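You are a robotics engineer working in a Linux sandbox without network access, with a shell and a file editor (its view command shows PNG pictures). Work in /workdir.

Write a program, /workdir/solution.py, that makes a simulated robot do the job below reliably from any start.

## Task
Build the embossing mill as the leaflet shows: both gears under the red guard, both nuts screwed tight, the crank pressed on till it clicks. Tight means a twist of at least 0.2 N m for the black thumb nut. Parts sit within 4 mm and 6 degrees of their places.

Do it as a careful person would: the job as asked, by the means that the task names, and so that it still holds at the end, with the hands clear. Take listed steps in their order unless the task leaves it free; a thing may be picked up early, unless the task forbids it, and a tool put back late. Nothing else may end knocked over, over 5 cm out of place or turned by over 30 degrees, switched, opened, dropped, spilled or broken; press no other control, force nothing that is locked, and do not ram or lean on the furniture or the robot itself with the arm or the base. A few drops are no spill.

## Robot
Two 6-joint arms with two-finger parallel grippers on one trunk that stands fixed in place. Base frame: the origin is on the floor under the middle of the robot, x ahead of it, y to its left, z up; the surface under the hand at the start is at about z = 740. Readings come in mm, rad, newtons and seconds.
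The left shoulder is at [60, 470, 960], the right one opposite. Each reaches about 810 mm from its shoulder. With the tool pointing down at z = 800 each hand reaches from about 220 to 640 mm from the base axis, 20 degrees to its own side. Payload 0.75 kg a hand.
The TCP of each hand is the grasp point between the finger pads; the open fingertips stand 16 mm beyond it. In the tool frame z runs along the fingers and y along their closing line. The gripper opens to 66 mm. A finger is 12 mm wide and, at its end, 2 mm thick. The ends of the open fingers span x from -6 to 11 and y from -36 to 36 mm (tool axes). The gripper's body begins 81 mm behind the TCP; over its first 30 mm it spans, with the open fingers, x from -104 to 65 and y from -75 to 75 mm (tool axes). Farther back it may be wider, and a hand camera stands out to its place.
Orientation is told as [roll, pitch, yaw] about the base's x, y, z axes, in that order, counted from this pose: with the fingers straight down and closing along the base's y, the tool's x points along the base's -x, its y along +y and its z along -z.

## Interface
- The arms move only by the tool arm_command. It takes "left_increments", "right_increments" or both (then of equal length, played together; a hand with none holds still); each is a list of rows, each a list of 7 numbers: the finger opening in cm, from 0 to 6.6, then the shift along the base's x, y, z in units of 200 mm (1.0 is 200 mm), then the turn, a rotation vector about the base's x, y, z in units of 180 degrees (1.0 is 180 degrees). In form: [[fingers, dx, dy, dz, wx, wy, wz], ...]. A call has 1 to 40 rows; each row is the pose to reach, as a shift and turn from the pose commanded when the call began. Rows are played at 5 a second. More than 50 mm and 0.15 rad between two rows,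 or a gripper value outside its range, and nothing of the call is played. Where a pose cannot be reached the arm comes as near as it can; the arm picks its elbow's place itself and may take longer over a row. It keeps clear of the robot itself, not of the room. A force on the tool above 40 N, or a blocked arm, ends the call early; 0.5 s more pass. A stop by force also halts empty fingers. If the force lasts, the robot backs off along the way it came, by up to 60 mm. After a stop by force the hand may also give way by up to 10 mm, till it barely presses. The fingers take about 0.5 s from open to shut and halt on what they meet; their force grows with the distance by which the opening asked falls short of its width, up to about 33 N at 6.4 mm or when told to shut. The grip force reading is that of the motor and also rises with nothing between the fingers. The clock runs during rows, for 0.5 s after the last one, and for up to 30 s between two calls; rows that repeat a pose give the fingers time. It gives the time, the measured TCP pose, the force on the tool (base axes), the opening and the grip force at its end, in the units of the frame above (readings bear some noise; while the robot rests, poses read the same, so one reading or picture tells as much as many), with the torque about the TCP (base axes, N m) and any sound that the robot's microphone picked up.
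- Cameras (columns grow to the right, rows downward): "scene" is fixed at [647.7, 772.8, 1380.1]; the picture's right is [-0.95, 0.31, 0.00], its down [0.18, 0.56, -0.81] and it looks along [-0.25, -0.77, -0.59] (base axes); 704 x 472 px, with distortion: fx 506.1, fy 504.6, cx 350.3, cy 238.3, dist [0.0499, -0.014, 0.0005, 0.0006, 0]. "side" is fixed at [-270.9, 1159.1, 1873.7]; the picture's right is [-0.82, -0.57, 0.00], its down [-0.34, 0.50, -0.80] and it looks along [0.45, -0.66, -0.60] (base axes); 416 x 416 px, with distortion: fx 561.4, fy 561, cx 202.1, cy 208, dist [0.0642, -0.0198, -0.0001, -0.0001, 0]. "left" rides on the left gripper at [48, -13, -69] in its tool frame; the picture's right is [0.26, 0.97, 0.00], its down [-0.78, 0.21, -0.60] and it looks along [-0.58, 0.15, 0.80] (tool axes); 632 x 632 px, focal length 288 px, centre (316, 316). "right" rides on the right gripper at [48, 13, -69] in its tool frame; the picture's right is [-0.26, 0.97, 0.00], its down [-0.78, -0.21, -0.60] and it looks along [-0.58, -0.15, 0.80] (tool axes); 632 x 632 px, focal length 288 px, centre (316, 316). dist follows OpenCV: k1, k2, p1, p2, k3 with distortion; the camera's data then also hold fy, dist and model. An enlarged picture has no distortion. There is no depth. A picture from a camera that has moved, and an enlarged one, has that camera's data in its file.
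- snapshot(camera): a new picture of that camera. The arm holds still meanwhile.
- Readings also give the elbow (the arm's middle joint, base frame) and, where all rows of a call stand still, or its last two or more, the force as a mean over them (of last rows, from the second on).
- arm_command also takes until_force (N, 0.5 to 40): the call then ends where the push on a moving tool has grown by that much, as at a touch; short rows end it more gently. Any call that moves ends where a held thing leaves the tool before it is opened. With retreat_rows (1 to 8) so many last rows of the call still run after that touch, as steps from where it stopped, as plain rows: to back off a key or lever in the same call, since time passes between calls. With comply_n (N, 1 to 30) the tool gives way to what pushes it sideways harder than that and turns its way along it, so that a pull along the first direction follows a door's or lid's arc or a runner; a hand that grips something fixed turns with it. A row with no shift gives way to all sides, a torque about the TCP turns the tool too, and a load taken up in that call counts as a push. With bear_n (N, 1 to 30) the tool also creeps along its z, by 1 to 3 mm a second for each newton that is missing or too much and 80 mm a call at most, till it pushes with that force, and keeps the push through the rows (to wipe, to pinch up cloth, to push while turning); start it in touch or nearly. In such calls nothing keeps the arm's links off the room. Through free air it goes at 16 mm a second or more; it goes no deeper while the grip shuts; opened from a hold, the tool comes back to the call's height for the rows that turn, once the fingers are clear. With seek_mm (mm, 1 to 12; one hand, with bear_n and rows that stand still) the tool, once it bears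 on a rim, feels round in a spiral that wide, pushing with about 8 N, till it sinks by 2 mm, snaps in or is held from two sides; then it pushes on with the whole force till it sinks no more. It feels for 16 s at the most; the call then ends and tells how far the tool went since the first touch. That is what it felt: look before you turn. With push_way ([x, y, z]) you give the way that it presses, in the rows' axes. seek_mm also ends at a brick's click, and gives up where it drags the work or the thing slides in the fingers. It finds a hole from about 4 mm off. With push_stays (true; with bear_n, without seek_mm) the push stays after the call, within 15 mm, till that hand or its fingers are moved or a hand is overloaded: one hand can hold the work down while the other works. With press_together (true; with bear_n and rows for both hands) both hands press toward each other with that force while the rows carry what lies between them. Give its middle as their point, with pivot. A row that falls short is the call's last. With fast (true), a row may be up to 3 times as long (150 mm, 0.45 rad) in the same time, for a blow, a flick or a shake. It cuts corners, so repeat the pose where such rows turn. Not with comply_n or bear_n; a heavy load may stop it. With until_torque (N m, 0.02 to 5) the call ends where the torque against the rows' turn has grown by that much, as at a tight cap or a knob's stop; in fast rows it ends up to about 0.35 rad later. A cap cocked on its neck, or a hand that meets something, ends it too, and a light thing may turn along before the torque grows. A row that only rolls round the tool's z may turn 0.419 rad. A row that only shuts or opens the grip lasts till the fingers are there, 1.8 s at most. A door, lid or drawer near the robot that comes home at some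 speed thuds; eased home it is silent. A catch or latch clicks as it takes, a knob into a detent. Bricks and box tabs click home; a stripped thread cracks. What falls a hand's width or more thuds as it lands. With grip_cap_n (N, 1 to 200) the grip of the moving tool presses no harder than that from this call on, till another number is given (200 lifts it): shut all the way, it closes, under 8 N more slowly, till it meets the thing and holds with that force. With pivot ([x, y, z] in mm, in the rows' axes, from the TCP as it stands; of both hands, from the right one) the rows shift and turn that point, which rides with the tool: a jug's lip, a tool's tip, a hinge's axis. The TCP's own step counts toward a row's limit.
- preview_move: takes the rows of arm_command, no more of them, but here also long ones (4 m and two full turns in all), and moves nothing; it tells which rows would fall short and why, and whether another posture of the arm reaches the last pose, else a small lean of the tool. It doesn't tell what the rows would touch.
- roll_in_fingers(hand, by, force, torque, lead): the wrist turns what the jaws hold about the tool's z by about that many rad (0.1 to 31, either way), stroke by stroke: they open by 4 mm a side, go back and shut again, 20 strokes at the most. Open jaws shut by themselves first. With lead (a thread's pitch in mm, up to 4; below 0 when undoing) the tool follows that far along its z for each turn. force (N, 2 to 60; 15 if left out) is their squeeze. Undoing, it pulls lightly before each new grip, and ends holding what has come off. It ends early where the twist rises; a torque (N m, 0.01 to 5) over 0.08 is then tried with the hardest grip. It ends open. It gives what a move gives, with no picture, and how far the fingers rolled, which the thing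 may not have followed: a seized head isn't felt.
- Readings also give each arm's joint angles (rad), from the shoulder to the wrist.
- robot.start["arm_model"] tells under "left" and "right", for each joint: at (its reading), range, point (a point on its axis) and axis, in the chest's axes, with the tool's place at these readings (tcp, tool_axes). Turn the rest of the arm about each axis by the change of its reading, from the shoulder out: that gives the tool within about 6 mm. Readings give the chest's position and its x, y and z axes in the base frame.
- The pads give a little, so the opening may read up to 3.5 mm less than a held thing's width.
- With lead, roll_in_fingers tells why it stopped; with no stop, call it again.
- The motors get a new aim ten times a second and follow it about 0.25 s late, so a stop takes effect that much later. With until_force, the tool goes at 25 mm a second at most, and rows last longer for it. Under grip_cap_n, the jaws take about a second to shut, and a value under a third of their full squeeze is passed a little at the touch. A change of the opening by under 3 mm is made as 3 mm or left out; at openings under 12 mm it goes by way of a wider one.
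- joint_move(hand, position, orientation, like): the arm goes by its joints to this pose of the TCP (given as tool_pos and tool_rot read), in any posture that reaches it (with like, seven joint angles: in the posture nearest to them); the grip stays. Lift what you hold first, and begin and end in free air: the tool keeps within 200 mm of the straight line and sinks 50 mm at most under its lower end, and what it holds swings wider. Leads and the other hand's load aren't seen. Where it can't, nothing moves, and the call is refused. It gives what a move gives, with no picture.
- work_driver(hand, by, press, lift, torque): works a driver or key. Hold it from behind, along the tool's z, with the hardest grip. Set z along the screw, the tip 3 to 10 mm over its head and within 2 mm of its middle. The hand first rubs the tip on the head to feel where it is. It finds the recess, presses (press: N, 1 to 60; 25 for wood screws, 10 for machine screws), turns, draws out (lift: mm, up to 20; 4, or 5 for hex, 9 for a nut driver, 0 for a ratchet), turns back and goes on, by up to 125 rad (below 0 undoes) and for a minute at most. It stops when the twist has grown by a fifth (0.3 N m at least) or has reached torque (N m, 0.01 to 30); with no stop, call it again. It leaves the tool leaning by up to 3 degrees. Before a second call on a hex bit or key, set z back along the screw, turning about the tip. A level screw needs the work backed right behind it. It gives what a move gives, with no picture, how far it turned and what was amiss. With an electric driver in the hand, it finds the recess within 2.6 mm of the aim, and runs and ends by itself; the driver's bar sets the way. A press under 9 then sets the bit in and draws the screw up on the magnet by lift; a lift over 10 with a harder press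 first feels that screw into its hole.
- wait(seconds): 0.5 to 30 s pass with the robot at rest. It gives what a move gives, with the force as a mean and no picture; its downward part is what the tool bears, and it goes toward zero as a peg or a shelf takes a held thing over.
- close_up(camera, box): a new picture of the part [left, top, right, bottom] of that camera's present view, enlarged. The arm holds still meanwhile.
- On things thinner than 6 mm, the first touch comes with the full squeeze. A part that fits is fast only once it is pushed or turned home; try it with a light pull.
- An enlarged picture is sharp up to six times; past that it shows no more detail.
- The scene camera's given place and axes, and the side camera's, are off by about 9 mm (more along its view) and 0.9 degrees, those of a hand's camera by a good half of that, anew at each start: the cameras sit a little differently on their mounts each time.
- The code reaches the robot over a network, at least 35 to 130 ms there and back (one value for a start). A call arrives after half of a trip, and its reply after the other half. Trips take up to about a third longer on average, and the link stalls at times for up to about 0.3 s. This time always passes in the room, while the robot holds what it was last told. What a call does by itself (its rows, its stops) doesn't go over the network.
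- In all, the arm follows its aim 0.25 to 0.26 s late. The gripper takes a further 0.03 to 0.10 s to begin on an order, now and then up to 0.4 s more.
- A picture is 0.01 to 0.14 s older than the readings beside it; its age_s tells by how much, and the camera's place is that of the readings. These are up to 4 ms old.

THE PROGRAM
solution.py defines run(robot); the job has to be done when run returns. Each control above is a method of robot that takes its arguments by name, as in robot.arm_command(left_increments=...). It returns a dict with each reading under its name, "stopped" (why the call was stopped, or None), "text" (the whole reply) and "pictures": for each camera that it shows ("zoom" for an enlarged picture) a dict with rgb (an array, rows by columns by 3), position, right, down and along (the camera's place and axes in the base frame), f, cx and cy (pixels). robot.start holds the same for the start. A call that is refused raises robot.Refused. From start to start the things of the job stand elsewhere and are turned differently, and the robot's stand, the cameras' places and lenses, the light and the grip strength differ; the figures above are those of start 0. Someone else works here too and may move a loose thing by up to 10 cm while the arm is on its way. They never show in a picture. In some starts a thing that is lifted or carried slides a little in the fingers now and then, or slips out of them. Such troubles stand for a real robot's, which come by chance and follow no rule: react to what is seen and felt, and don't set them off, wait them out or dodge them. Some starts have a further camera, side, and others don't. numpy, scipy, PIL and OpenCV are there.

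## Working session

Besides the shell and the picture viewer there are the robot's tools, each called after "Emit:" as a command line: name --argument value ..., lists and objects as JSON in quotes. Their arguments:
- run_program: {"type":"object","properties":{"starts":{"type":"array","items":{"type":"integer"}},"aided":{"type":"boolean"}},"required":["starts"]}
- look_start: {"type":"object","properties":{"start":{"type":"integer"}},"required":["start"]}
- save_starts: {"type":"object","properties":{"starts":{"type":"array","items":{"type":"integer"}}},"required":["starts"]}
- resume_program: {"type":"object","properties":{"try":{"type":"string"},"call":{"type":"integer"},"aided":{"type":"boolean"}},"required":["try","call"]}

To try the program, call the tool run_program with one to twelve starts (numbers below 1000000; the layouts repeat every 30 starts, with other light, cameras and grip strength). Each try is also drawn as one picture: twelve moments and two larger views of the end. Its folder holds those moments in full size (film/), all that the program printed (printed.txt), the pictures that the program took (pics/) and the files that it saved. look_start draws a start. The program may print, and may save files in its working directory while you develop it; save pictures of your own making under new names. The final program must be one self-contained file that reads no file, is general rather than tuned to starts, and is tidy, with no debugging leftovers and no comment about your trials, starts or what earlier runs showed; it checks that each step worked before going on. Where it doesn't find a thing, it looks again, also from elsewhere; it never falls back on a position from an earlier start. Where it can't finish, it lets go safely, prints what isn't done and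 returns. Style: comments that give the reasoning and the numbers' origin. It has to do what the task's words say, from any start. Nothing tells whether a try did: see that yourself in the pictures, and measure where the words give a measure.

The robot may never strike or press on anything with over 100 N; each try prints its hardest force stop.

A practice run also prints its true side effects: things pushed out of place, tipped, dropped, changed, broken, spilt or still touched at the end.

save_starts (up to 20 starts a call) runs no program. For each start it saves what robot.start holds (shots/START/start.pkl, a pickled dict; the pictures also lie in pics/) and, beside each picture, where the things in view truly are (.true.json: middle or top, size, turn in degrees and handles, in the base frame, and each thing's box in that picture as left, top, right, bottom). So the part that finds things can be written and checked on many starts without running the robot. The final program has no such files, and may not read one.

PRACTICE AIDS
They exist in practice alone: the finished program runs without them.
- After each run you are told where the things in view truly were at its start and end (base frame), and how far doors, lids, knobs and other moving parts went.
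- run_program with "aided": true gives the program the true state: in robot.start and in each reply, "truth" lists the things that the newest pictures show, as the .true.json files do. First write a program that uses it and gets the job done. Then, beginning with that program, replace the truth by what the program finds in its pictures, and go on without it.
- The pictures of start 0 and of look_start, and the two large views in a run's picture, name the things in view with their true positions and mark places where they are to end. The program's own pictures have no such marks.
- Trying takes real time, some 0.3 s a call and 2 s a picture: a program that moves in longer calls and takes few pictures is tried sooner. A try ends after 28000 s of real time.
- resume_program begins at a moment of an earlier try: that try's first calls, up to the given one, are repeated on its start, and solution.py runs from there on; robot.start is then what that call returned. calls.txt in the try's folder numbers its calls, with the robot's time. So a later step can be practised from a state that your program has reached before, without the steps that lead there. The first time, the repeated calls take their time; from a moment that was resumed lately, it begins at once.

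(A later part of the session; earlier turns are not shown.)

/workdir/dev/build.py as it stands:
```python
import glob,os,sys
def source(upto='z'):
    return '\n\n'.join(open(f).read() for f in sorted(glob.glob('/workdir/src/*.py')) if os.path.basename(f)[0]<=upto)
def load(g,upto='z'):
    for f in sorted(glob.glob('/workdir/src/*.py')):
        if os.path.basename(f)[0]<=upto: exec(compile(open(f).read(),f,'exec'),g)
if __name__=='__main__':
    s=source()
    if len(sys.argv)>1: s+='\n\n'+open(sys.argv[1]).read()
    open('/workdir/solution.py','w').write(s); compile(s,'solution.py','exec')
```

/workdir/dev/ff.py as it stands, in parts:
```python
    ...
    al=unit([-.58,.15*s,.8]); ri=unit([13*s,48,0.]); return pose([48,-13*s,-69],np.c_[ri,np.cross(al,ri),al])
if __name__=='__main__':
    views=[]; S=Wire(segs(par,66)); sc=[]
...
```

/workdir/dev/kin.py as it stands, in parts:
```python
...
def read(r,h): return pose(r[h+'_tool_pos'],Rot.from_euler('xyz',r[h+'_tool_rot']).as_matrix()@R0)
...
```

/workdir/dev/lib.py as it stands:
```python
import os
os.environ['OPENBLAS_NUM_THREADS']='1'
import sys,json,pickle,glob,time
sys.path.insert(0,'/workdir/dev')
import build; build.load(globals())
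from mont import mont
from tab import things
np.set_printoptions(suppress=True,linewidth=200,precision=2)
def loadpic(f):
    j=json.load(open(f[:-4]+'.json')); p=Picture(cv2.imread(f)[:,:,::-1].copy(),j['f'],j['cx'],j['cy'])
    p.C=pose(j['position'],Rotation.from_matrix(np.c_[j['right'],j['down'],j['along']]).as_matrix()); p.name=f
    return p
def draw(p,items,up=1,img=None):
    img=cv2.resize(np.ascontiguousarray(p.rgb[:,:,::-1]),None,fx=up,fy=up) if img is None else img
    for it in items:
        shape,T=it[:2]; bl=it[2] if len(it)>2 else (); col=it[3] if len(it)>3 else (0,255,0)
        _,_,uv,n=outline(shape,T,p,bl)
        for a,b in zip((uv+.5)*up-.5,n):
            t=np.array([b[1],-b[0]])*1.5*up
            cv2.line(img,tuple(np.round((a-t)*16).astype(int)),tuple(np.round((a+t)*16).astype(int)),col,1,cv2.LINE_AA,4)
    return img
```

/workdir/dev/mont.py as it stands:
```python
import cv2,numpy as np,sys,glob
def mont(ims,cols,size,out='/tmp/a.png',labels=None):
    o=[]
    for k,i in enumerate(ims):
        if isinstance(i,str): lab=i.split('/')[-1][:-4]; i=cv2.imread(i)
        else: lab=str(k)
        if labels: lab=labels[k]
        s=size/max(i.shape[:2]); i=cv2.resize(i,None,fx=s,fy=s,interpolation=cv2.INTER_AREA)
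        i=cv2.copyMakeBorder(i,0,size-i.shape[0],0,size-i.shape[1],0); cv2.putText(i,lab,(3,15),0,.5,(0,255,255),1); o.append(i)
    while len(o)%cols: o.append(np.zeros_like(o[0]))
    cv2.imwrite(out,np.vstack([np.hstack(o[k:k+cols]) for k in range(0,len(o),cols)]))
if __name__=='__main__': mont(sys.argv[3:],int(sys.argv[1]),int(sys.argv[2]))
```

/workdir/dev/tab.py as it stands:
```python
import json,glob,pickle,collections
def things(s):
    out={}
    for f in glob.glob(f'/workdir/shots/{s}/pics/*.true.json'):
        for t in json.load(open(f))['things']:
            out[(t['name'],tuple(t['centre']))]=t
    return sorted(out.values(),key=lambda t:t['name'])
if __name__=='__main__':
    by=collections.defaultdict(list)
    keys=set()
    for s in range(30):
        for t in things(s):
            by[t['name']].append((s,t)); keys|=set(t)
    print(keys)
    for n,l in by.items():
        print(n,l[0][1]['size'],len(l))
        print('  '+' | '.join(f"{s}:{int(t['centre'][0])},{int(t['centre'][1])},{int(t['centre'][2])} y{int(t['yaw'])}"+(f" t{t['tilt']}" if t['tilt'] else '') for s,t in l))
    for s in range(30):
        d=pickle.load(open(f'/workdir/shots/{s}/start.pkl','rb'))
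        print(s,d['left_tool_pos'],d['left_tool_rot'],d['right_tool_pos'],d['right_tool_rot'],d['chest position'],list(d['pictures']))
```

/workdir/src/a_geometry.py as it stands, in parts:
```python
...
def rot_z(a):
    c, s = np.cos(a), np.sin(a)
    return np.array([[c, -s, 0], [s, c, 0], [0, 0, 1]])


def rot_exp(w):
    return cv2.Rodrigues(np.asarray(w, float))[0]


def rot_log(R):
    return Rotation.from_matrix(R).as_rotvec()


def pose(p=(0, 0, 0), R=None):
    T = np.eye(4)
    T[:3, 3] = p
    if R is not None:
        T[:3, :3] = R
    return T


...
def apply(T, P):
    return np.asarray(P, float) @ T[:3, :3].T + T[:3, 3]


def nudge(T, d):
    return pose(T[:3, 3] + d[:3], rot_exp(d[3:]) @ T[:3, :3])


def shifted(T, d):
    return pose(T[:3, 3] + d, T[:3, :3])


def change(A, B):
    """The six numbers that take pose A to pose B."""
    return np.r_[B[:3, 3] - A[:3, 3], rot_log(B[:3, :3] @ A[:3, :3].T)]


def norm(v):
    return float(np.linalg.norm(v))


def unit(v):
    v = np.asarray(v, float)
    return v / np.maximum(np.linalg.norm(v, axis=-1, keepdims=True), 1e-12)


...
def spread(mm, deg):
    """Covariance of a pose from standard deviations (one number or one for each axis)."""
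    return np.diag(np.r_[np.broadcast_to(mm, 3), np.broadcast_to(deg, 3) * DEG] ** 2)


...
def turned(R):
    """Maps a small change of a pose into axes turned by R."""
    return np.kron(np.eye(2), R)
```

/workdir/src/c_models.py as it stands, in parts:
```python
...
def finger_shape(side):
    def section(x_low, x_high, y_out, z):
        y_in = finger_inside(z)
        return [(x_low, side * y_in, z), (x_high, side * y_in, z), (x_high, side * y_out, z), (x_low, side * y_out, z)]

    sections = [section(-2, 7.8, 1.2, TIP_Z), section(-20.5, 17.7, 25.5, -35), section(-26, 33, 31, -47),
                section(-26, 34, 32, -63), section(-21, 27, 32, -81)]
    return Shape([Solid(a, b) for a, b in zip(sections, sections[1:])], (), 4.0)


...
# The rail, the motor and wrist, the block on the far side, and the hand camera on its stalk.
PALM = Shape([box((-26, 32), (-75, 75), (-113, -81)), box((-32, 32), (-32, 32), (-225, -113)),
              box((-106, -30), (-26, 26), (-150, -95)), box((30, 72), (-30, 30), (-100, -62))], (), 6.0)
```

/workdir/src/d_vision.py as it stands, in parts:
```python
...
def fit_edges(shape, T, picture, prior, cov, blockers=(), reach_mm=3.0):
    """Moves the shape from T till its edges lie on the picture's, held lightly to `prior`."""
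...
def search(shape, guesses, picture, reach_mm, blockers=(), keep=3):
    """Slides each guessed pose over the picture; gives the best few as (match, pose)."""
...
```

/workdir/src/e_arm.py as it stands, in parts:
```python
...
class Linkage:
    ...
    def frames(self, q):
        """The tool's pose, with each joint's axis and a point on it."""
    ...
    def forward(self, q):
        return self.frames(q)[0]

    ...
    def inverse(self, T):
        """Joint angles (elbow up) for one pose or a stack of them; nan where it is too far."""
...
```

View /tmp/a.png

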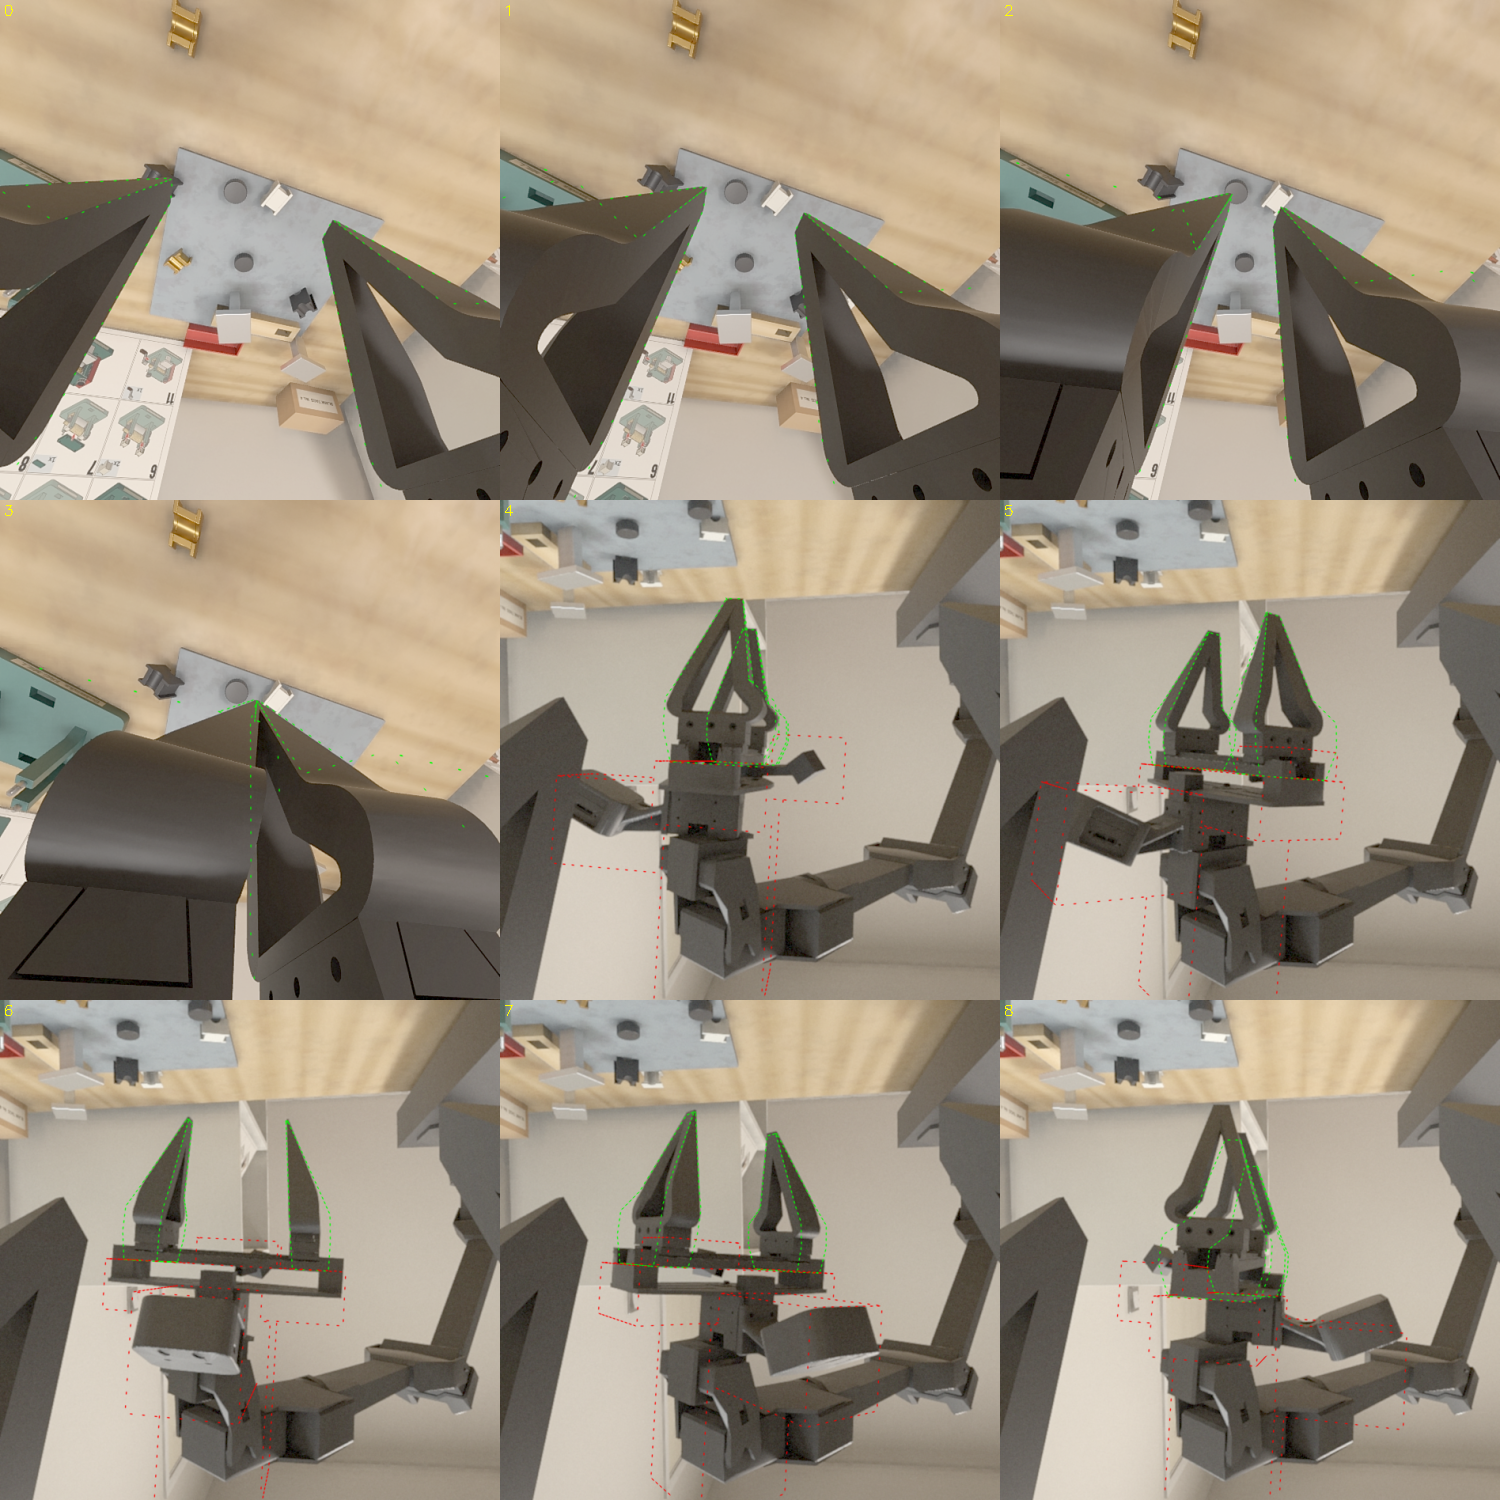

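```bash
cd /workdir; python3 - <<'EOF'
s=open('src/c_models.py').read()
s=s.replace("""section(-20.5, 17.7, 25.5, -35), section(-26, 33, 31, -47),
                section(-26, 34, 32, -63), section(-21, 27, 32, -81)]""","""section(-20.5, 17.7, 25.5, -35), section(-25, 28, 28, -47),
                section(-26, 32, 28, -58), section(-21, 27, 28, -81)]""")
s=s.replace("""box((-26, 32), (-75, 75), (-113, -81)), box((-32, 32), (-32, 32), (-225, -113)),
              box((-106, -30), (-26, 26), (-150, -95)), box((30, 72), (-30, 30), (-100, -62))]""","""box((-24, 30), (-75, 75), (-104, -80)), box((-32, 30), (-32, 32), (-222, -104)),
              box((-105, -32), (-24, 24), (-140, -96)), box((30, 66), (-26, 26), (-94, -66))]""")
open('src/c_models.py','w').write(s)
EOF
cat > dev/x_cal.py <<'EOF'
import os,pickle,sys
sys.path.insert(0,'/workdir/dev')
from tab import things
def run(robot):
    s=int(os.getcwd().split('start')[-1]); t=[t for t in things(s%30) if 'base' in t['name']][0]; c=np.array(t['centre'])
    rng=np.random.default_rng(s); log=[]
    L={h:Linkage(h,robot.start) for h in('left','right')}; aim={}
    home={'left':pose([330,380,1050],DOWN),'right':pose([330,-380,1050],DOWN)}
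    for h in L:
        robot.joint_move(hand=h,position=list(home[h][:3,3]),orientation=[0,0,0]); aim[h]=L[h].inverse(home[h])
    def go(h,qb,small=False):
        qa=aim[h]; C=L[h].forward(qa); n=int(max(np.abs(qb-qa).sum()/.25,2))+1; rows=[]
        for t in np.arange(1,n+1)/n:
            d=change(C,L[h].forward(qa+(qb-qa)*np.sin(t*np.pi/2))); rows.append([6.6,*(d[:3]/200),*(d[3:]/np.pi)])
        r=robot.arm_command(**{h+'_increments':rows+rows[-1:]},fast=not small); aim[h]=qb
        if r['stopped']: print(r['stopped'])
        log.append(dict(h=h,c=qb,q=np.array(r[h+'_joint angles'])[REAL_JOINTS],f=r[h+'_wrist_force'],t=r[h+'_wrist_torque']))
    def shot(h):
        M=pose([48,-13*-L[h].sign,-69],np.c_[unit([13*-L[h].sign,48,0]),np.cross(unit([-.58,-.15*L[h].sign,.8]),unit([13*-L[h].sign,48,0])),unit([-.58,-.15*L[h].sign,.8])])
        P=apply(inv(L[h].forward(log[-1]['q'])@M),c); uv=P[:2]/P[2]*288+316; w=min(125/P[2]*288+15,315); uv=uv.clip(w,632-w)
        p=robot.close_up(camera=h,box=[int(v) for v in(*(uv-w),*(uv+w))])['pictures']['zoom']; log[-1]['pic']={k:v for k,v in p.items() if k!='rgb'}
    for h in L:
        poses=[]
        while len(poses)<34:
            R=rot_exp(np.r_[rng.normal(0,.4,2),0])@rot_z(rng.uniform(-np.pi,np.pi))@DOWN
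            T=pose(c+rng.uniform([-260,-220,80],[100,220,190]),R); q=L[h].inverse(T)
            if np.isnan(q).any() or q[2]<.55 or not .4<q[4]<2.1 or abs(q[5])>2.9 or abs(q[3])>1.3 or R[2,2]>-.65 or not 260<T[0,3]<600: continue
            P=apply(inv(T),c)-[48,0,-69]; al=unit([-.58,0,.8]); v=unit(P)
            if v@unit([-.35,0,.93])<np.cos(.42) or norm(P)<200: continue
            if apply(T,PALM.corners)[:,2].min()<890 or apply(T,PALM.corners)[:,0].max()>680: continue
            poses.append(q)
        while poses:
            k=int(np.argmin([np.abs(q-aim[h]).sum() for q in poses])); q=poses.pop(k)
            mid=L[h].forward((q+aim[h])/2)
            if mid[2,3]<885:
                m=L[h].inverse(shifted(mid,UP*(900-mid[2,3])))
                if not np.isnan(m).any(): go(h,m)
            go(h,q); shot(h)
            if len(poses)%2:
                q2=q+rng.choice([-1,1],6)*[.02,0,.03,.03,.03,.03]+[0,-.05,0,0,0,0]; go(h,q2,True); shot(h)
                q3=2*q-q2; q3[1]=q[1]; q3[2]=q[2]-.01; go(h,q3,True); shot(h)
        go(h,L[h].inverse(shifted(L[h].forward(aim[h]),UP*40)) if not np.isnan(L[h].inverse(shifted(L[h].forward(aim[h]),UP*40))).any() else aim[h]); go(h,L[h].inverse(home[h]))
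    pickle.dump(log,open('log.pkl','wb'))
EOF
python3 dev/build.py dev/x_cal.py; cat > dev/mock.py <<'EOF'
import sys,os,pickle,numpy as np
s=sys.argv[1]; os.makedirs(f'/tmp/m_start{s}',exist_ok=True); os.chdir(f'/tmp/m_start{s}'); sys.path.insert(0,'/workdir')
import solution as S
class R:
    class Refused(Exception): pass
    start=pickle.load(open(f'/workdir/shots/{s}/start.pkl','rb')); n=0
    L={h:S.Linkage(h,start) for h,start in(('left',start),('right',start))}; T={}
    def rep(s):
        r=dict(s.start)
        for h,T in s.T.items(): r[h+'_joint angles']=list(np.insert(s.L[h].inverse(T),2,0))
        return r
    def joint_move(s,hand,position,orientation,**k): s.T[hand]=S.pose(position,S.Rotation.from_euler('xyz',orientation).as_matrix()@S.DOWN); return s.rep()
    def arm_command(s,fast=False,**k):
        for h in s.L:
            rows=k.get(h+'_increments')
            if rows:
                assert len(rows)<=40; P=s.T[h]; s.n+=len(rows)+2.5
                for r in rows:
                    N=S.nudge(s.T[h],np.r_[np.array(r[1:4])*200,np.array(r[4:])*np.pi]); d=S.change(P,N); P=N
                    assert S.norm(d[:3])<=50*(3 if fast else 1) and S.norm(d[3:])<=.15*(3 if fast else 1),d
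                s.T[h]=P
        return s.rep()
    def close_up(s,camera,box): return dict(pictures=dict(zoom=s.start['pictures'][camera]))
    def snapshot(s,camera): return s.rep()
    def wait(s,seconds): return s.rep()
r=R(); S.run(r); print('ok sim s',r.n/5)
EOF
for s in 8 0 5 17; do python3 dev/mock.py $s; done; python3 - <<'EOF'
import sys; sys.path.insert(0,'/workdir/dev')
from tab import things
print([(s,[ (int(t['centre'][0]),int(t['centre'][1]),int(t['yaw'])) for t in things(s) if 'base' in t['name']][0]) for s in range(30)])
EOF
```

```text
ok sim s 248.8
ok sim s 236.2
ok sim s 249.2
ok sim s 253.1
[(0, (494, 2, -119)), (1, (568, -47, -86)), (2, (487, -25, 91)), (3, (451, 14, 40)), (4, (470, -26, -65)), (5, (535, -109, 134)), (6, (605, -41, 99)), (7, (554, 9, 146)), (8, (406, 3, 57)), (9, (528, -142, 73)), (10, (562, -46, 80)), (11, (553, -4, -108)), (12, (619, -111, 1)), (13, (541, -10, -118)), (14, (576, -35, 90)), (15, (549, -29, -171)), (16, (454, -20, -173)), (17, (458, -11, 92)), (18, (483, 0, -158)), (19, (470, -129, -20)), (20, (452, -113, -107)), (21, (576, -84, 82)), (22, (549, 9, -104)), (23, (550, -10, 170)), (24, (489, -21, -164)), (25, (465, -42, -59)), (26, (527, -22, -68)), (27, (568, -14, -26)), (28, (423, -4, 146)), (29, (502, 0, -72))]
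```

Emit:
run_program --starts '[8,0,17,25]'

```text
start 8: the program ran to its end; ended at 276 s after 278 calls; force stops 0; side effects: none; picture: runs/010_start8/film.png
truly, at the start (base frame, mm): mill base middle [406.0, 3.0, 798.0], turned 57.0 degrees; bronze bearing middle [305.0, 250.0, 747.0], turned 41.0 degrees; bronze bearing middle [478.0, 209.0, 755.0], turned -173.0 degrees; black spacer bearing middle [389.0, 275.0, 763.0], turned -82.0 degrees; black spacer bearing middle [532.0, 209.0, 763.0], turned 1.0 degrees; white top bearing middle [298.0, 138.0, 749.0], turned -93.0 degrees; white top bearing middle [447.0, 139.0, 757.0], turned -137.0 degrees; plain steel roller middle [401.0, -286.0, 769.0], turned -179.0 degrees; engraved brass roller middle [468.0, -293.0, 769.0], turned -179.0 degrees; top plate middle [555.0, -272.0, 760.0], turned -89.0 degrees; feed table middle [546.0, 439.0, 755.0], turned 10.0 degrees; feed table middle [518.0, 308.0, 778.0], turned -75.0 degrees; gear guard middle [592.0, 217.0, 765.0], turned 105.0 degrees; black thumb nut middle [411.0, 382.0, 755.0], turned -70.0 degrees; black thumb nut middle [473.0, 388.0, 755.0], turned -113.0 degrees; crank middle [557.0, -403.0, 758.0], turned 1.0 degrees
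truly, at the end (base frame, mm): mill base middle [406.0, 3.0, 798.0], turned 57.0 degrees; bronze bearing middle [305.0, 250.0, 747.0], turned 41.0 degrees; bronze bearing middle [478.0, 209.0, 755.0], turned -173.0 degrees; black spacer bearing middle [389.0, 275.0, 763.0], turned -82.0 degrees; black spacer bearing middle [532.0, 209.0, 763.0], turned 1.0 degrees; white top bearing middle [298.0, 138.0, 749.0], turned -93.0 degrees; white top bearing middle [447.0, 139.0, 757.0], turned -137.0 degrees; plain steel roller middle [401.0, -286.0, 769.0], turned -179.0 degrees; engraved brass roller middle [468.0, -293.0, 769.0], turned -179.0 degrees; top plate middle [555.0, -272.0, 760.0], turned -89.0 degrees; feed table middle [546.0, 439.0, 755.0], turned 10.0 degrees; feed table middle [518.0, 308.0, 778.0], turned -75.0 degrees; gear guard middle [592.0, 217.0, 765.0], turned 105.0 degrees; black thumb nut middle [411.0, 382.0, 755.0], turned -70.0 degrees; black thumb nut middle [473.0, 388.0, 755.0], turned -113.0 degrees; crank middle [557.0, -403.0, 758.0], turned 1.0 degrees

start 0: the program ran to its end; ended at 260 s after 278 calls; force stops 0; side effects: none; picture: runs/010_start0/film.png
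truly, at the start (base frame, mm): mill base middle [494.0, 2.0, 798.0], turned -119.0 degrees; bronze bearing middle [295.0, 151.0, 747.0], turned -53.0 degrees; bronze bearing middle [556.0, 299.0, 755.0], turned 61.0 degrees; black spacer bearing middle [460.0, 300.0, 763.0], turned -48.0 degrees; black spacer bearing middle [553.0, 247.0, 763.0], turned 152.0 degrees; white top bearing middle [343.0, 201.0, 749.0], turned -89.0 degrees; white top bearing middle [636.0, 158.0, 757.0], turned -129.0 degrees; plain steel roller middle [427.0, -254.0, 769.0], turned 165.0 degrees; engraved brass roller middle [489.0, -280.0, 769.0], turned 165.0 degrees; top plate middle [578.0, -285.0, 760.0], turned -105.0 degrees; feed table middle [632.0, 356.0, 778.0], turned -89.0 degrees; feed table middle [633.0, 261.0, 778.0], turned -89.0 degrees; gear guard middle [562.0, 371.0, 797.0], turned 109.0 degrees; black thumb nut middle [447.0, 395.0, 755.0], turned -108.0 degrees; black thumb nut middle [585.0, 157.0, 755.0], turned -58.0 degrees; crank middle [543.0, -411.0, 758.0], turned -15.0 degrees
truly, at the end (base frame, mm): mill base middle [494.0, 2.0, 798.0], turned -119.0 degrees; bronze bearing middle [295.0, 151.0, 747.0], turned -53.0 degrees; bronze bearing middle [556.0, 299.0, 755.0], turned 61.0 degrees; black spacer bearing middle [460.0, 300.0, 763.0], turned -48.0 degrees; black spacer bearing middle [553.0, 247.0, 763.0], turned 152.0 degrees; white top bearing middle [343.0, 201.0, 749.0], turned -89.0 degrees; white top bearing middle [636.0, 158.0, 757.0], turned -129.0 degrees; plain steel roller middle [427.0, -254.0, 769.0], turned 165.0 degrees; engraved brass roller middle [489.0, -280.0, 769.0], turned 165.0 degrees; top plate middle [578.0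, -285.0, 760.0], turned -105.0 degrees; feed table middle [632.0, 356.0, 778.0], turned -89.0 degrees; feed table middle [633.0, 261.0, 778.0], turned -89.0 degrees; gear guard middle [562.0, 371.0, 797.0], turned 109.0 degrees; black thumb nut middle [447.0, 395.0, 755.0], turned -108.0 degrees; black thumb nut middle [585.0, 157.0, 755.0], turned -58.0 degrees; crank middle [543.0, -411.0, 758.0], turned -15.0 degrees

start 17: the program ran to its end; ended at 273 s after 279 calls; force stops 0; side effects: none; picture: runs/010_start17/film.png
truly, at the start (base frame, mm): mill base middle [458.0, -11.0, 798.0], turned 92.0 degrees; bronze bearing middle [457.0, 311.0, 755.0], turned 50.0 degrees; bronze bearing middle [566.0, 201.0, 755.0], turned 99.0 degrees; black spacer bearing middle [405.0, 137.0, 760.0], turned 67.0 degrees; black spacer bearing middle [619.0, 169.0, 763.0], turned -86.0 degrees; white top bearing middle [330.0, 213.0, 749.0], turned -39.0 degrees; white top bearing middle [544.0, 275.0, 757.0], turned 8.0 degrees; plain steel roller middle [444.0, -311.0, 769.0], turned -168.0 degrees; engraved brass roller middle [511.0, -306.0, 769.0], turned -168.0 degrees; top plate middle [593.0, -270.0, 760.0], turned -78.0 degrees; feed table middle [665.0, 345.0, 778.0], turned 80.0 degrees; feed table middle [637.0, 257.0, 778.0], turned -89.0 degrees; gear guard middle [507.0, 149.0, 797.0], turned -12.0 degrees; black thumb nut middle [419.0, 193.0, 755.0], turned 157.0 degrees; black thumb nut middle [528.0, 392.0, 755.0], turned -84.0 degrees; crank middle [619.0, -399.0, 758.0], turned 12.0 degrees
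truly, at the end (base frame, mm): mill base middle [458.0, -11.0, 798.0], turned 92.0 degrees; bronze bearing middle [457.0, 311.0, 755.0], turned 50.0 degrees; bronze bearing middle [566.0, 201.0, 755.0], turned 99.0 degrees; black spacer bearing middle [405.0, 137.0, 760.0], turned 67.0 degrees; black spacer bearing middle [619.0, 169.0, 763.0], turned -86.0 degrees; white top bearing middle [330.0, 213.0, 749.0], turned -39.0 degrees; white top bearing middle [544.0, 275.0, 757.0], turned 8.0 degrees; plain steel roller middle [444.0, -311.0, 769.0], turned -168.0 degrees; engraved brass roller middle [511.0, -306.0, 769.0], turned -168.0 degrees; top plate middle [593.0, -270.0, 760.0], turned -78.0 degrees; feed table middle [665.0, 345.0, 778.0], turned 80.0 degrees; feed table middle [637.0, 257.0, 778.0], turned -89.0 degrees; gear guard middle [507.0, 149.0, 797.0], turned -12.0 degrees; black thumb nut middle [419.0, 193.0, 755.0], turned 157.0 degrees; black thumb nut middle [528.0, 392.0, 755.0], turned -84.0 degrees; crank middle [619.0, -399.0, 758.0], turned 12.0 degrees

start 25: the program ran to its end; ended at 276 s after 278 calls; force stops 0; side effects: none; picture: runs/010_start25/film.png
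truly, at the start (base frame, mm): mill base middle [465.0, -42.0, 798.0], turned -59.0 degrees; bronze bearing middle [424.0, 104.0, 755.0], turned -102.0 degrees; bronze bearing middle [495.0, 169.0, 755.0], turned -175.0 degrees; black spacer bearing middle [298.0, 118.0, 755.0], turned 22.0 degrees; black spacer bearing middle [613.0, 80.0, 760.0], turned 152.0 degrees; white top bearing middle [445.0, 245.0, 757.0], turned -90.0 degrees; white top bearing middle [510.0, 245.0, 757.0], turned -90.0 degrees; plain steel roller middle [457.0, -273.0, 769.0], turned 159.0 degrees; engraved brass roller middle [517.0, -305.0, 769.0], turned 159.0 degrees; top plate middle [605.0, -318.0, 760.0], turned -111.0 degrees; feed table middle [713.0, 284.0, 760.0], turned -28.0 degrees; feed table middle [564.0, 238.0, 778.0], turned 100.0 degrees; gear guard middle [563.0, 156.0, 797.0], turned 40.0 degrees; black thumb nut middle [470.0, 293.0, 755.0], turned -174.0 degrees; black thumb nut middle [514.0, 355.0, 749.0], turned 85.0 degrees; crank middle [558.0, -440.0, 758.0], turned -21.0 degrees
truly, at the end (base frame, mm): mill base middle [465.0, -42.0, 798.0], turned -59.0 degrees; bronze bearing middle [424.0, 104.0, 755.0], turned -102.0 degrees; bronze bearing middle [495.0, 169.0, 755.0], turned -175.0 degrees; black spacer bearing middle [298.0, 118.0, 755.0], turned 22.0 degrees; black spacer bearing middle [613.0, 80.0, 760.0], turned 152.0 degrees; white top bearing middle [445.0, 245.0, 757.0], turned -90.0 degrees; white top bearing middle [510.0, 245.0, 757.0], turned -90.0 degrees; plain steel roller middle [457.0, -273.0, 769.0], turned 159.0 degrees; engraved brass roller middle [517.0, -305.0, 769.0], turned 159.0 degrees; top plate middle [605.0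, -318.0, 760.0], turned -111.0 degrees; feed table middle [713.0, 284.0, 760.0], turned -28.0 degrees; feed table middle [564.0, 238.0, 778.0], turned 100.0 degrees; gear guard middle [516.0, 117.0, 757.0], turned -21.0 degrees; black thumb nut middle [470.0, 293.0, 755.0], turned -174.0 degrees; black thumb nut middle [514.0, 355.0, 749.0], turned 85.0 degrees; crank middle [558.0, -440.0, 758.0], turned -21.0 degrees
```

```bash
cd /workdir/dev; cat > cal1.py <<'EOF'
from lib import *
import kin
out={}
for s in map(int,sys.argv[1:]):
    d=pickle.load(open(f'/workdir/shots/{s}/start.pkl','rb')); log=pickle.load(open(f'/workdir/runs/010_start{s}/log.pkl','rb'))
    t=[t for t in things(s) if 'base' in t['name']][0]; B=pose([*t['centre'][:2],740],rot_z(t['yaw']*DEG))@pose([10,0,0])
    fv=dict(pickle.load(open('/tmp/fv.pkl','rb'))[1]); M={h:inv(fv[f'/workdir/shots/{s}/pics/000_{h}.png']) for h in('left','right')}
    L={h:Linkage(h,d) for h in M}; S=SHAPES['base']; sc=[]
    for l,f in zip([l for l in log if 'pic' in l],sorted(glob.glob(f'/workdir/runs/010_start{s}/pics/*zoom.png'))):
        p=loadpic(f); h=l['h']; F=L[h].forward(l['q']); R=inv(p.C)@(F@M[h])  
        # the zoom camera is the hand camera turned toward the box
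        d0=d['pictures'][h]; N=Rotation.from_matrix((inv(kin.read(d,h))@pose(d0['position'],np.c_[d0['right'],d0['down'],d0['along']]))[:3,:3]).as_matrix()
        Z=pose(R=(F[:3,:3]@N).T@p.C[:3,:3]); l['Z']=Z; l['cxy']=(p.centre,p.f)
        if abs(rot_log(Z[:3,:3])).max()<.01: Z=np.eye(4)
        Mz=M[h]@Z; T=inv(F@Mz)@B; bl=[(FINGERS[k],inv(Mz)@pose([0,k*33,0]),1.) for k in(1,-1)]
        m=search(S,[nudge(T,np.r_[unit(T[:3,3])*z,T[:3,2]*a*DEG]) for a in(-4,0,4) for z in(-10,0,10)],p,30,bl)
        if not m: continue
        fit=max([fit_edges(S,T,p,T,spread(10,5),bl,reach_mm=5) for _,T in m],key=lambda f:f.score)
        l.update(X=Mz@fit.T,score=fit.score,count=fit.count,info=turned(Mz[:3,:3])@fit.info@turned(Mz[:3,:3]).T,file=f); sc.append(fit.score)
    print(s,np.percentile(sc,[0,10,50,100]),[ (np.round(rot_log(l['Z'][:3,:3])*57,1),l['cxy']) for l in log if 'Z' in l][:3])
    pickle.dump((B,log),open(f'/tmp/cal{s}.pkl','wb'))
EOF
time (python3 cal1.py 8 0 & python3 cal1.py 17 25; wait)
```

```text
8 [0.63 0.69 0.75 0.86] [(array([-0. , -0.1, -0.1]), (array([531.1, 287.7]), 615.8)), (array([-0., -0., -0.]), (array([501.1, 359.7]), 637.3)), (array([-0.1, -0. , -0.1]), (array([538.4, 303.6]), 624.2))]
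0 [0.21 0.72 0.77 0.85] [(array([ 0. ,  0. , -0.1]), (array([544. , 290.9]), 789.1)), (array([-0.1, -0. , -0. ]), (array([463. , 378.7]), 810.1)), (array([-0.1,  0. , -0.1]), (array([585.2, 319.6]), 785.7))]
17 [0.69 0.75 0.78 0.86] [(array([-0. ,  0.1, -0.1]), (array([598.5, 652.2]), 595.7)), (array([-0.1, -0.1,  0. ]), (array([497. , 674.2]), 615.8)), (array([-0.1,  0. , -0.2]), (array([605.4, 633.5]), 578.7))]
25 [0.22 0.36 0.78 0.87] [(array([0. , 0.1, 0. ]), (array([485.9, 360.6]), 840.0)), (array([-0. ,  0.1,  0.1]), (array([449.7, 381.1]), 859.8)), (array([-0. ,  0.1,  0. ]), (array([469.2, 385.1]), 836.1))]
real	0m49.591s
user	1m34.325s
sys	0m1.873s
```

View /workdir/runs/010_start25/film.png

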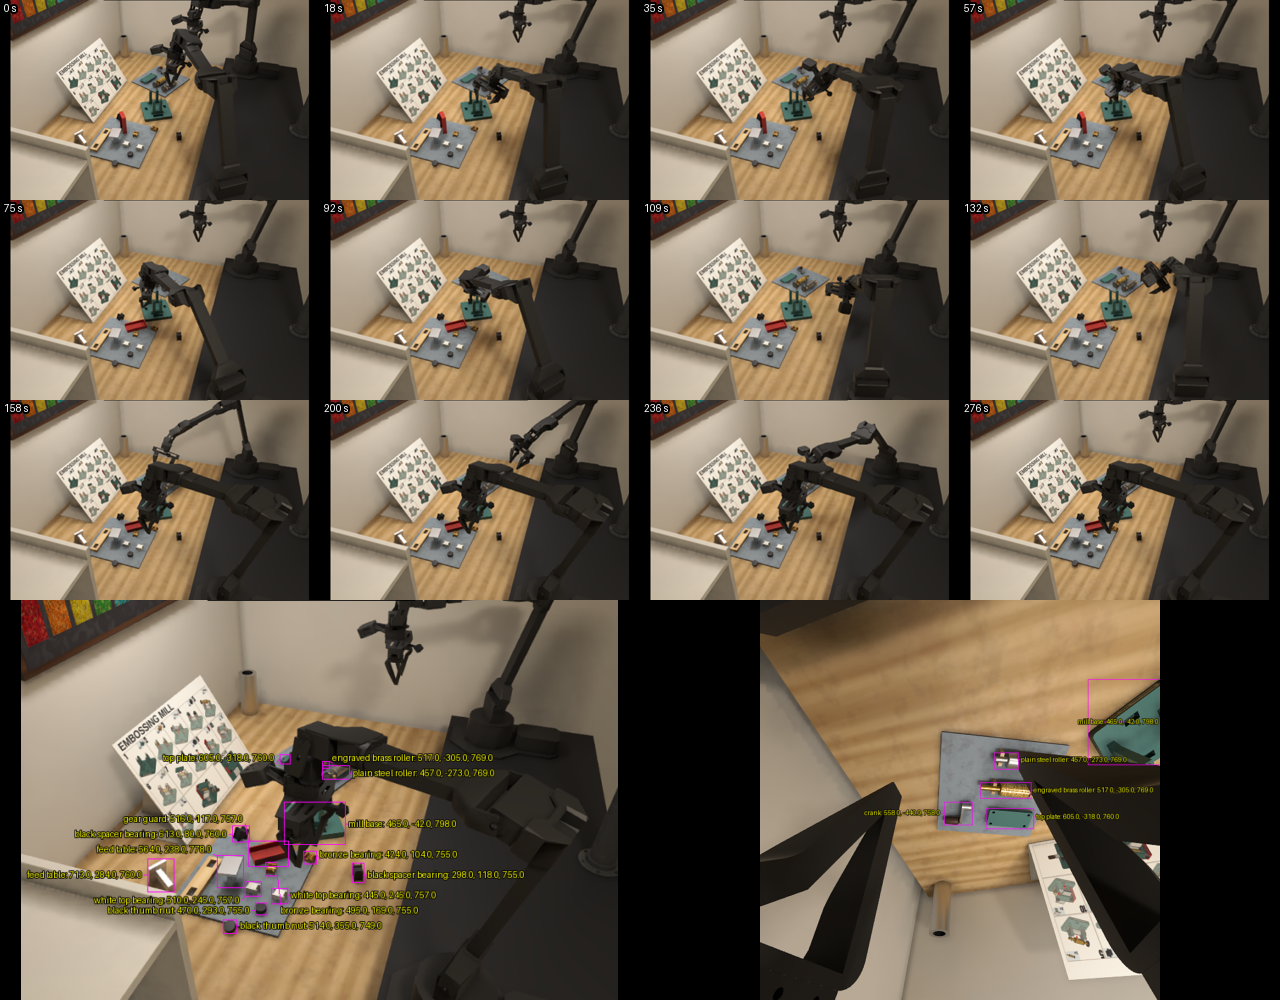

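```bash
cd /workdir/dev; cat > cal2.py <<'EOF'
from lib import *
from scipy.optimize import least_squares
st=pickle.load(open('/workdir/shots/0/start.pkl','rb')); L={h:Linkage(h,st) for h in('left','right')}
def grav(l,q):
    T,ax,pt=l.frames(q); el,wr=pt[2],pt[3]
    ms=[(.8,l.shoulder*.35+el*.65,1),(.32,el*.7+wr*.3,2),(.41,el*.3+wr*.7,3),(.115,wr+T[:3,2]*45,4),(.6,apply(T,[-8,0,-110]),5)]
    return np.array([sum(np.cross(p-pt[j],[0,0,-9.81*m])@ax[j] for m,p,k in ms if k>=j) for j in range(6)])/1000
def data(s,h):
    B,log=pickle.load(open(f'/tmp/cal{s}.pkl','rb')); return B,[l for l in log if l['h']==h and l.get('score',0)>.6]
if __name__=='__main__':
  for s in(8,0,17,25):
    for h in L:
        B,D=data(s,h); l=L[h]
        E=np.array([change(l.forward(d['q']),B@inv(d['X'])) for d in D]); print(s,h,len(D),'raw mean',E.mean(0)*[1,1,1,57,57,57],'sd',E.std(0)*[1,1,1,57,57,57])
        Q=np.array([l.inverse(B@inv(d['X']))-d['q'] for d in D]); print('   dq mean',np.nanmean(Q,0)*1000,'sd',np.nanstd(Q,0)*1000)
        G=np.array([grav(l,d['q']) for d in D]); e=np.array([d['q']-d['c'] for d in D]); e=e-e.mean(0)
        def res(x,mode):
            r=[]
            for d,g,ee in zip(D,G,e):
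                q=d['q']+x[:6]
                if 'g' in mode: q=q+x[6:12]*g
                if 'e' in mode: q=q+x[24:30]*ee
                if 's' in mode: q=q+x[30:36]*np.tanh(g/[1,1,1,.05,.05,.02])
                T=l.forward(q)
                if 'T' in mode: T=T@nudge(np.eye(4),x[12:18])
                Bm=nudge(B,x[18:24]) if 'B' in mode else B
                r.append(change(Bm,T@d['X'])*[1,1,1,200,200,200])
            return np.r_[np.ravel(r),x*1e-2]
        for mode in('','g','gB','gTB','gTBe','gTBs'):
            r=least_squares(res,np.zeros(36),args=(mode,),x_scale='jac',max_nfev=6); R=r.fun[:-36].reshape(-1,6); x=r.x
            print('  ',mode.ljust(5),R.std(0)*[1,1,1,.286,.286,.286],*(['off',np.round(x[:6]*1000),'g',np.round(x[6:12]*1000)] if mode in('gB','gTB') else []),*(['T',np.round(x[12:18]*[1,1,1,57,57,57],1),'B',np.round(x[18:24]*[1,1,1,57,57,57],1)] if mode=='gTB' else ['e',x[24:30]] if 'e' in mode else ['s',x[30:]*1000] if 's' in mode else []))
    if s==0: break
EOF
time python3 cal2.py
```

```text
8 left 68 raw mean [-3.22 -7.11  0.84 -0.71 -2.14 -1.66] sd [1.93 2.47 1.9  0.53 0.55 0.77]
   dq mean [ 20.56 -11.42  19.25 -24.34 -42.76  -4.01] sd [ 6.26  9.86 15.88 12.41 13.15 15.67]
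         [3.26 4.58 3.31 0.43 0.41 0.67]
   g     [3.21 4.24 3.11 0.43 0.38 0.68]
   gB    [3.28 4.39 3.19 0.44 0.4  0.69] off [ 1. -1. -2. -0. -4. -5.] g [  0.  -0.  -1.   5. -16.  61.]
   gTB   [3.23 4.3  3.25 0.44 0.38 0.68] off [ 1. -1. -2. -0. -4. -4.] g [  0.  -0.  -1.   5. -15.  59.] T [-0.3 -0.3 -0.  -0.  -0.1  0.2] B [-0.3  1.3 -0.   0.1  0.3  0.2]
   gTBe  [3.15 4.23 3.24 0.43 0.38 0.68] e [-0.14  0.   -0.    0.08  0.04 -0.07]
   gTBs  [3.2  4.08 3.11 0.44 0.36 0.68] s [ 0.   -0.97 -1.8   0.59 -1.8   2.  ]
8 right 68 raw mean [-3.27  5.02 -0.68  0.53 -1.69  0.23] sd [2.3  1.92 1.93 0.89 0.33 0.71]
   dq mean [ 17.54 -14.35  27.74 -20.83 -44.29  15.36] sd [ 3.09  6.59 13.05  3.09  7.03  8.91]
         [2.71 4.55 3.33 0.75 0.26 0.57]
   g     [2.46 3.99 3.13 0.65 0.25 0.62]
   gB    [2.59 4.19 3.21 0.67 0.25 0.64] off [ 1. -1. -2. -1. -5. -0.] g [ -0.  -0.  -1.  10. -14.  33.]
   gTB   [2.68 4.24 3.22 0.68 0.25 0.63] off [ 1. -1. -2. -1. -5. -0.] g [  0.  -0.  -1.  10. -14.  33.] T [-0.1  0.1  0.2 -0.  -0.  -0. ] B [-0.2 -1.3  0.5 -0.1  0.4 -0. ]
   gTBe  [2.5  4.08 3.22 0.67 0.26 0.63] e [-0.27  0.   -0.02  0.2   0.05  0.12]
   gTBs  [2.5  3.93 3.15 0.62 0.26 0.66] s [-0.   -0.54 -1.82  1.72 -1.21  0.78]
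0 left 62 raw mean [ 6.13 11.58 -0.05 -1.06  5.05  3.28] sd [2.69 5.2  5.22 1.21 0.59 1.44]
   dq mean [-48.62  21.37 -42.75  81.62  73.62  -3.78] sd [ 7.61 24.16 45.32 15.28 29.28 23.97]
         [ 6.16 12.05 11.81  1.12  0.5   1.33]
   g     [ 6.07 11.8  11.64  1.07  0.44  1.36]
   gB    [ 6.18 12.01 11.79  1.08  0.46  1.37] off [-1.  1.  2.  3.  3.  5.] g [-0.  0.  1. -4. 15. 52.]
   gTB   [ 6.04 11.94 11.78  1.12  0.47  1.36] off [-1.  1.  2.  3.  3.  5.] g [-0.  0.  1. -3. 15. 51.] T [ 0.4  0.3  0.2 -0.   0.1 -0.3] B [ 0.3 -1.   0.2  0.1 -0.4 -0.2]
   gTBe  [ 5.96 11.82 11.73  1.1   0.46  1.36] e [ 0.11  0.   -0.   -0.18  0.04  0.03]
   gTBs  [ 6.01 11.69 11.66  1.08  0.44  1.37] s [-0.    0.84  1.42 -0.68  2.49  1.02]
0 right 68 raw mean [-1.83  2.08  0.45  0.45 -0.23 -0.89] sd [0.75 1.13 1.03 0.21 0.15 0.19]
   dq mean [ 6.32 -2.3   2.86 -3.85 -4.89 23.43] sd [ 2.78  8.31 13.36  4.9   9.12  8.17]
         [0.91 0.95 0.82 0.09 0.09 0.09]
   g     [0.72 0.8  0.62 0.12 0.09 0.13]
   gB    [0.67 0.73 0.6  0.09 0.12 0.12] off [ 0. -0. -1.  1. -4.  8.] g [ -0.  -0.  -0.   9.  -4. -21.]
   gTB   [0.51 0.49 0.57 0.08 0.09 0.1 ] off [ 0. -0. -1.  1. -4.  5.] g [ 0.  0. -0.  6. -5.  1.] T [ 0.6  0.1 -0.6 -0.   0.   0.3] B [ 0.4 -0.5  0.2  0.   0.2  0.4]
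   gTBe  [0.48 0.49 0.57 0.08 0.09 0.1 ] e [-0.06  0.    0.    0.06 -0.03  0.05]
   gTBs  [0.52 0.49 0.57 0.08 0.09 0.11] s [-0.   -0.06 -0.74  0.43  0.05 -0.49]
real	0m36.772s
user	0m36.534s
sys	0m0.092s
```

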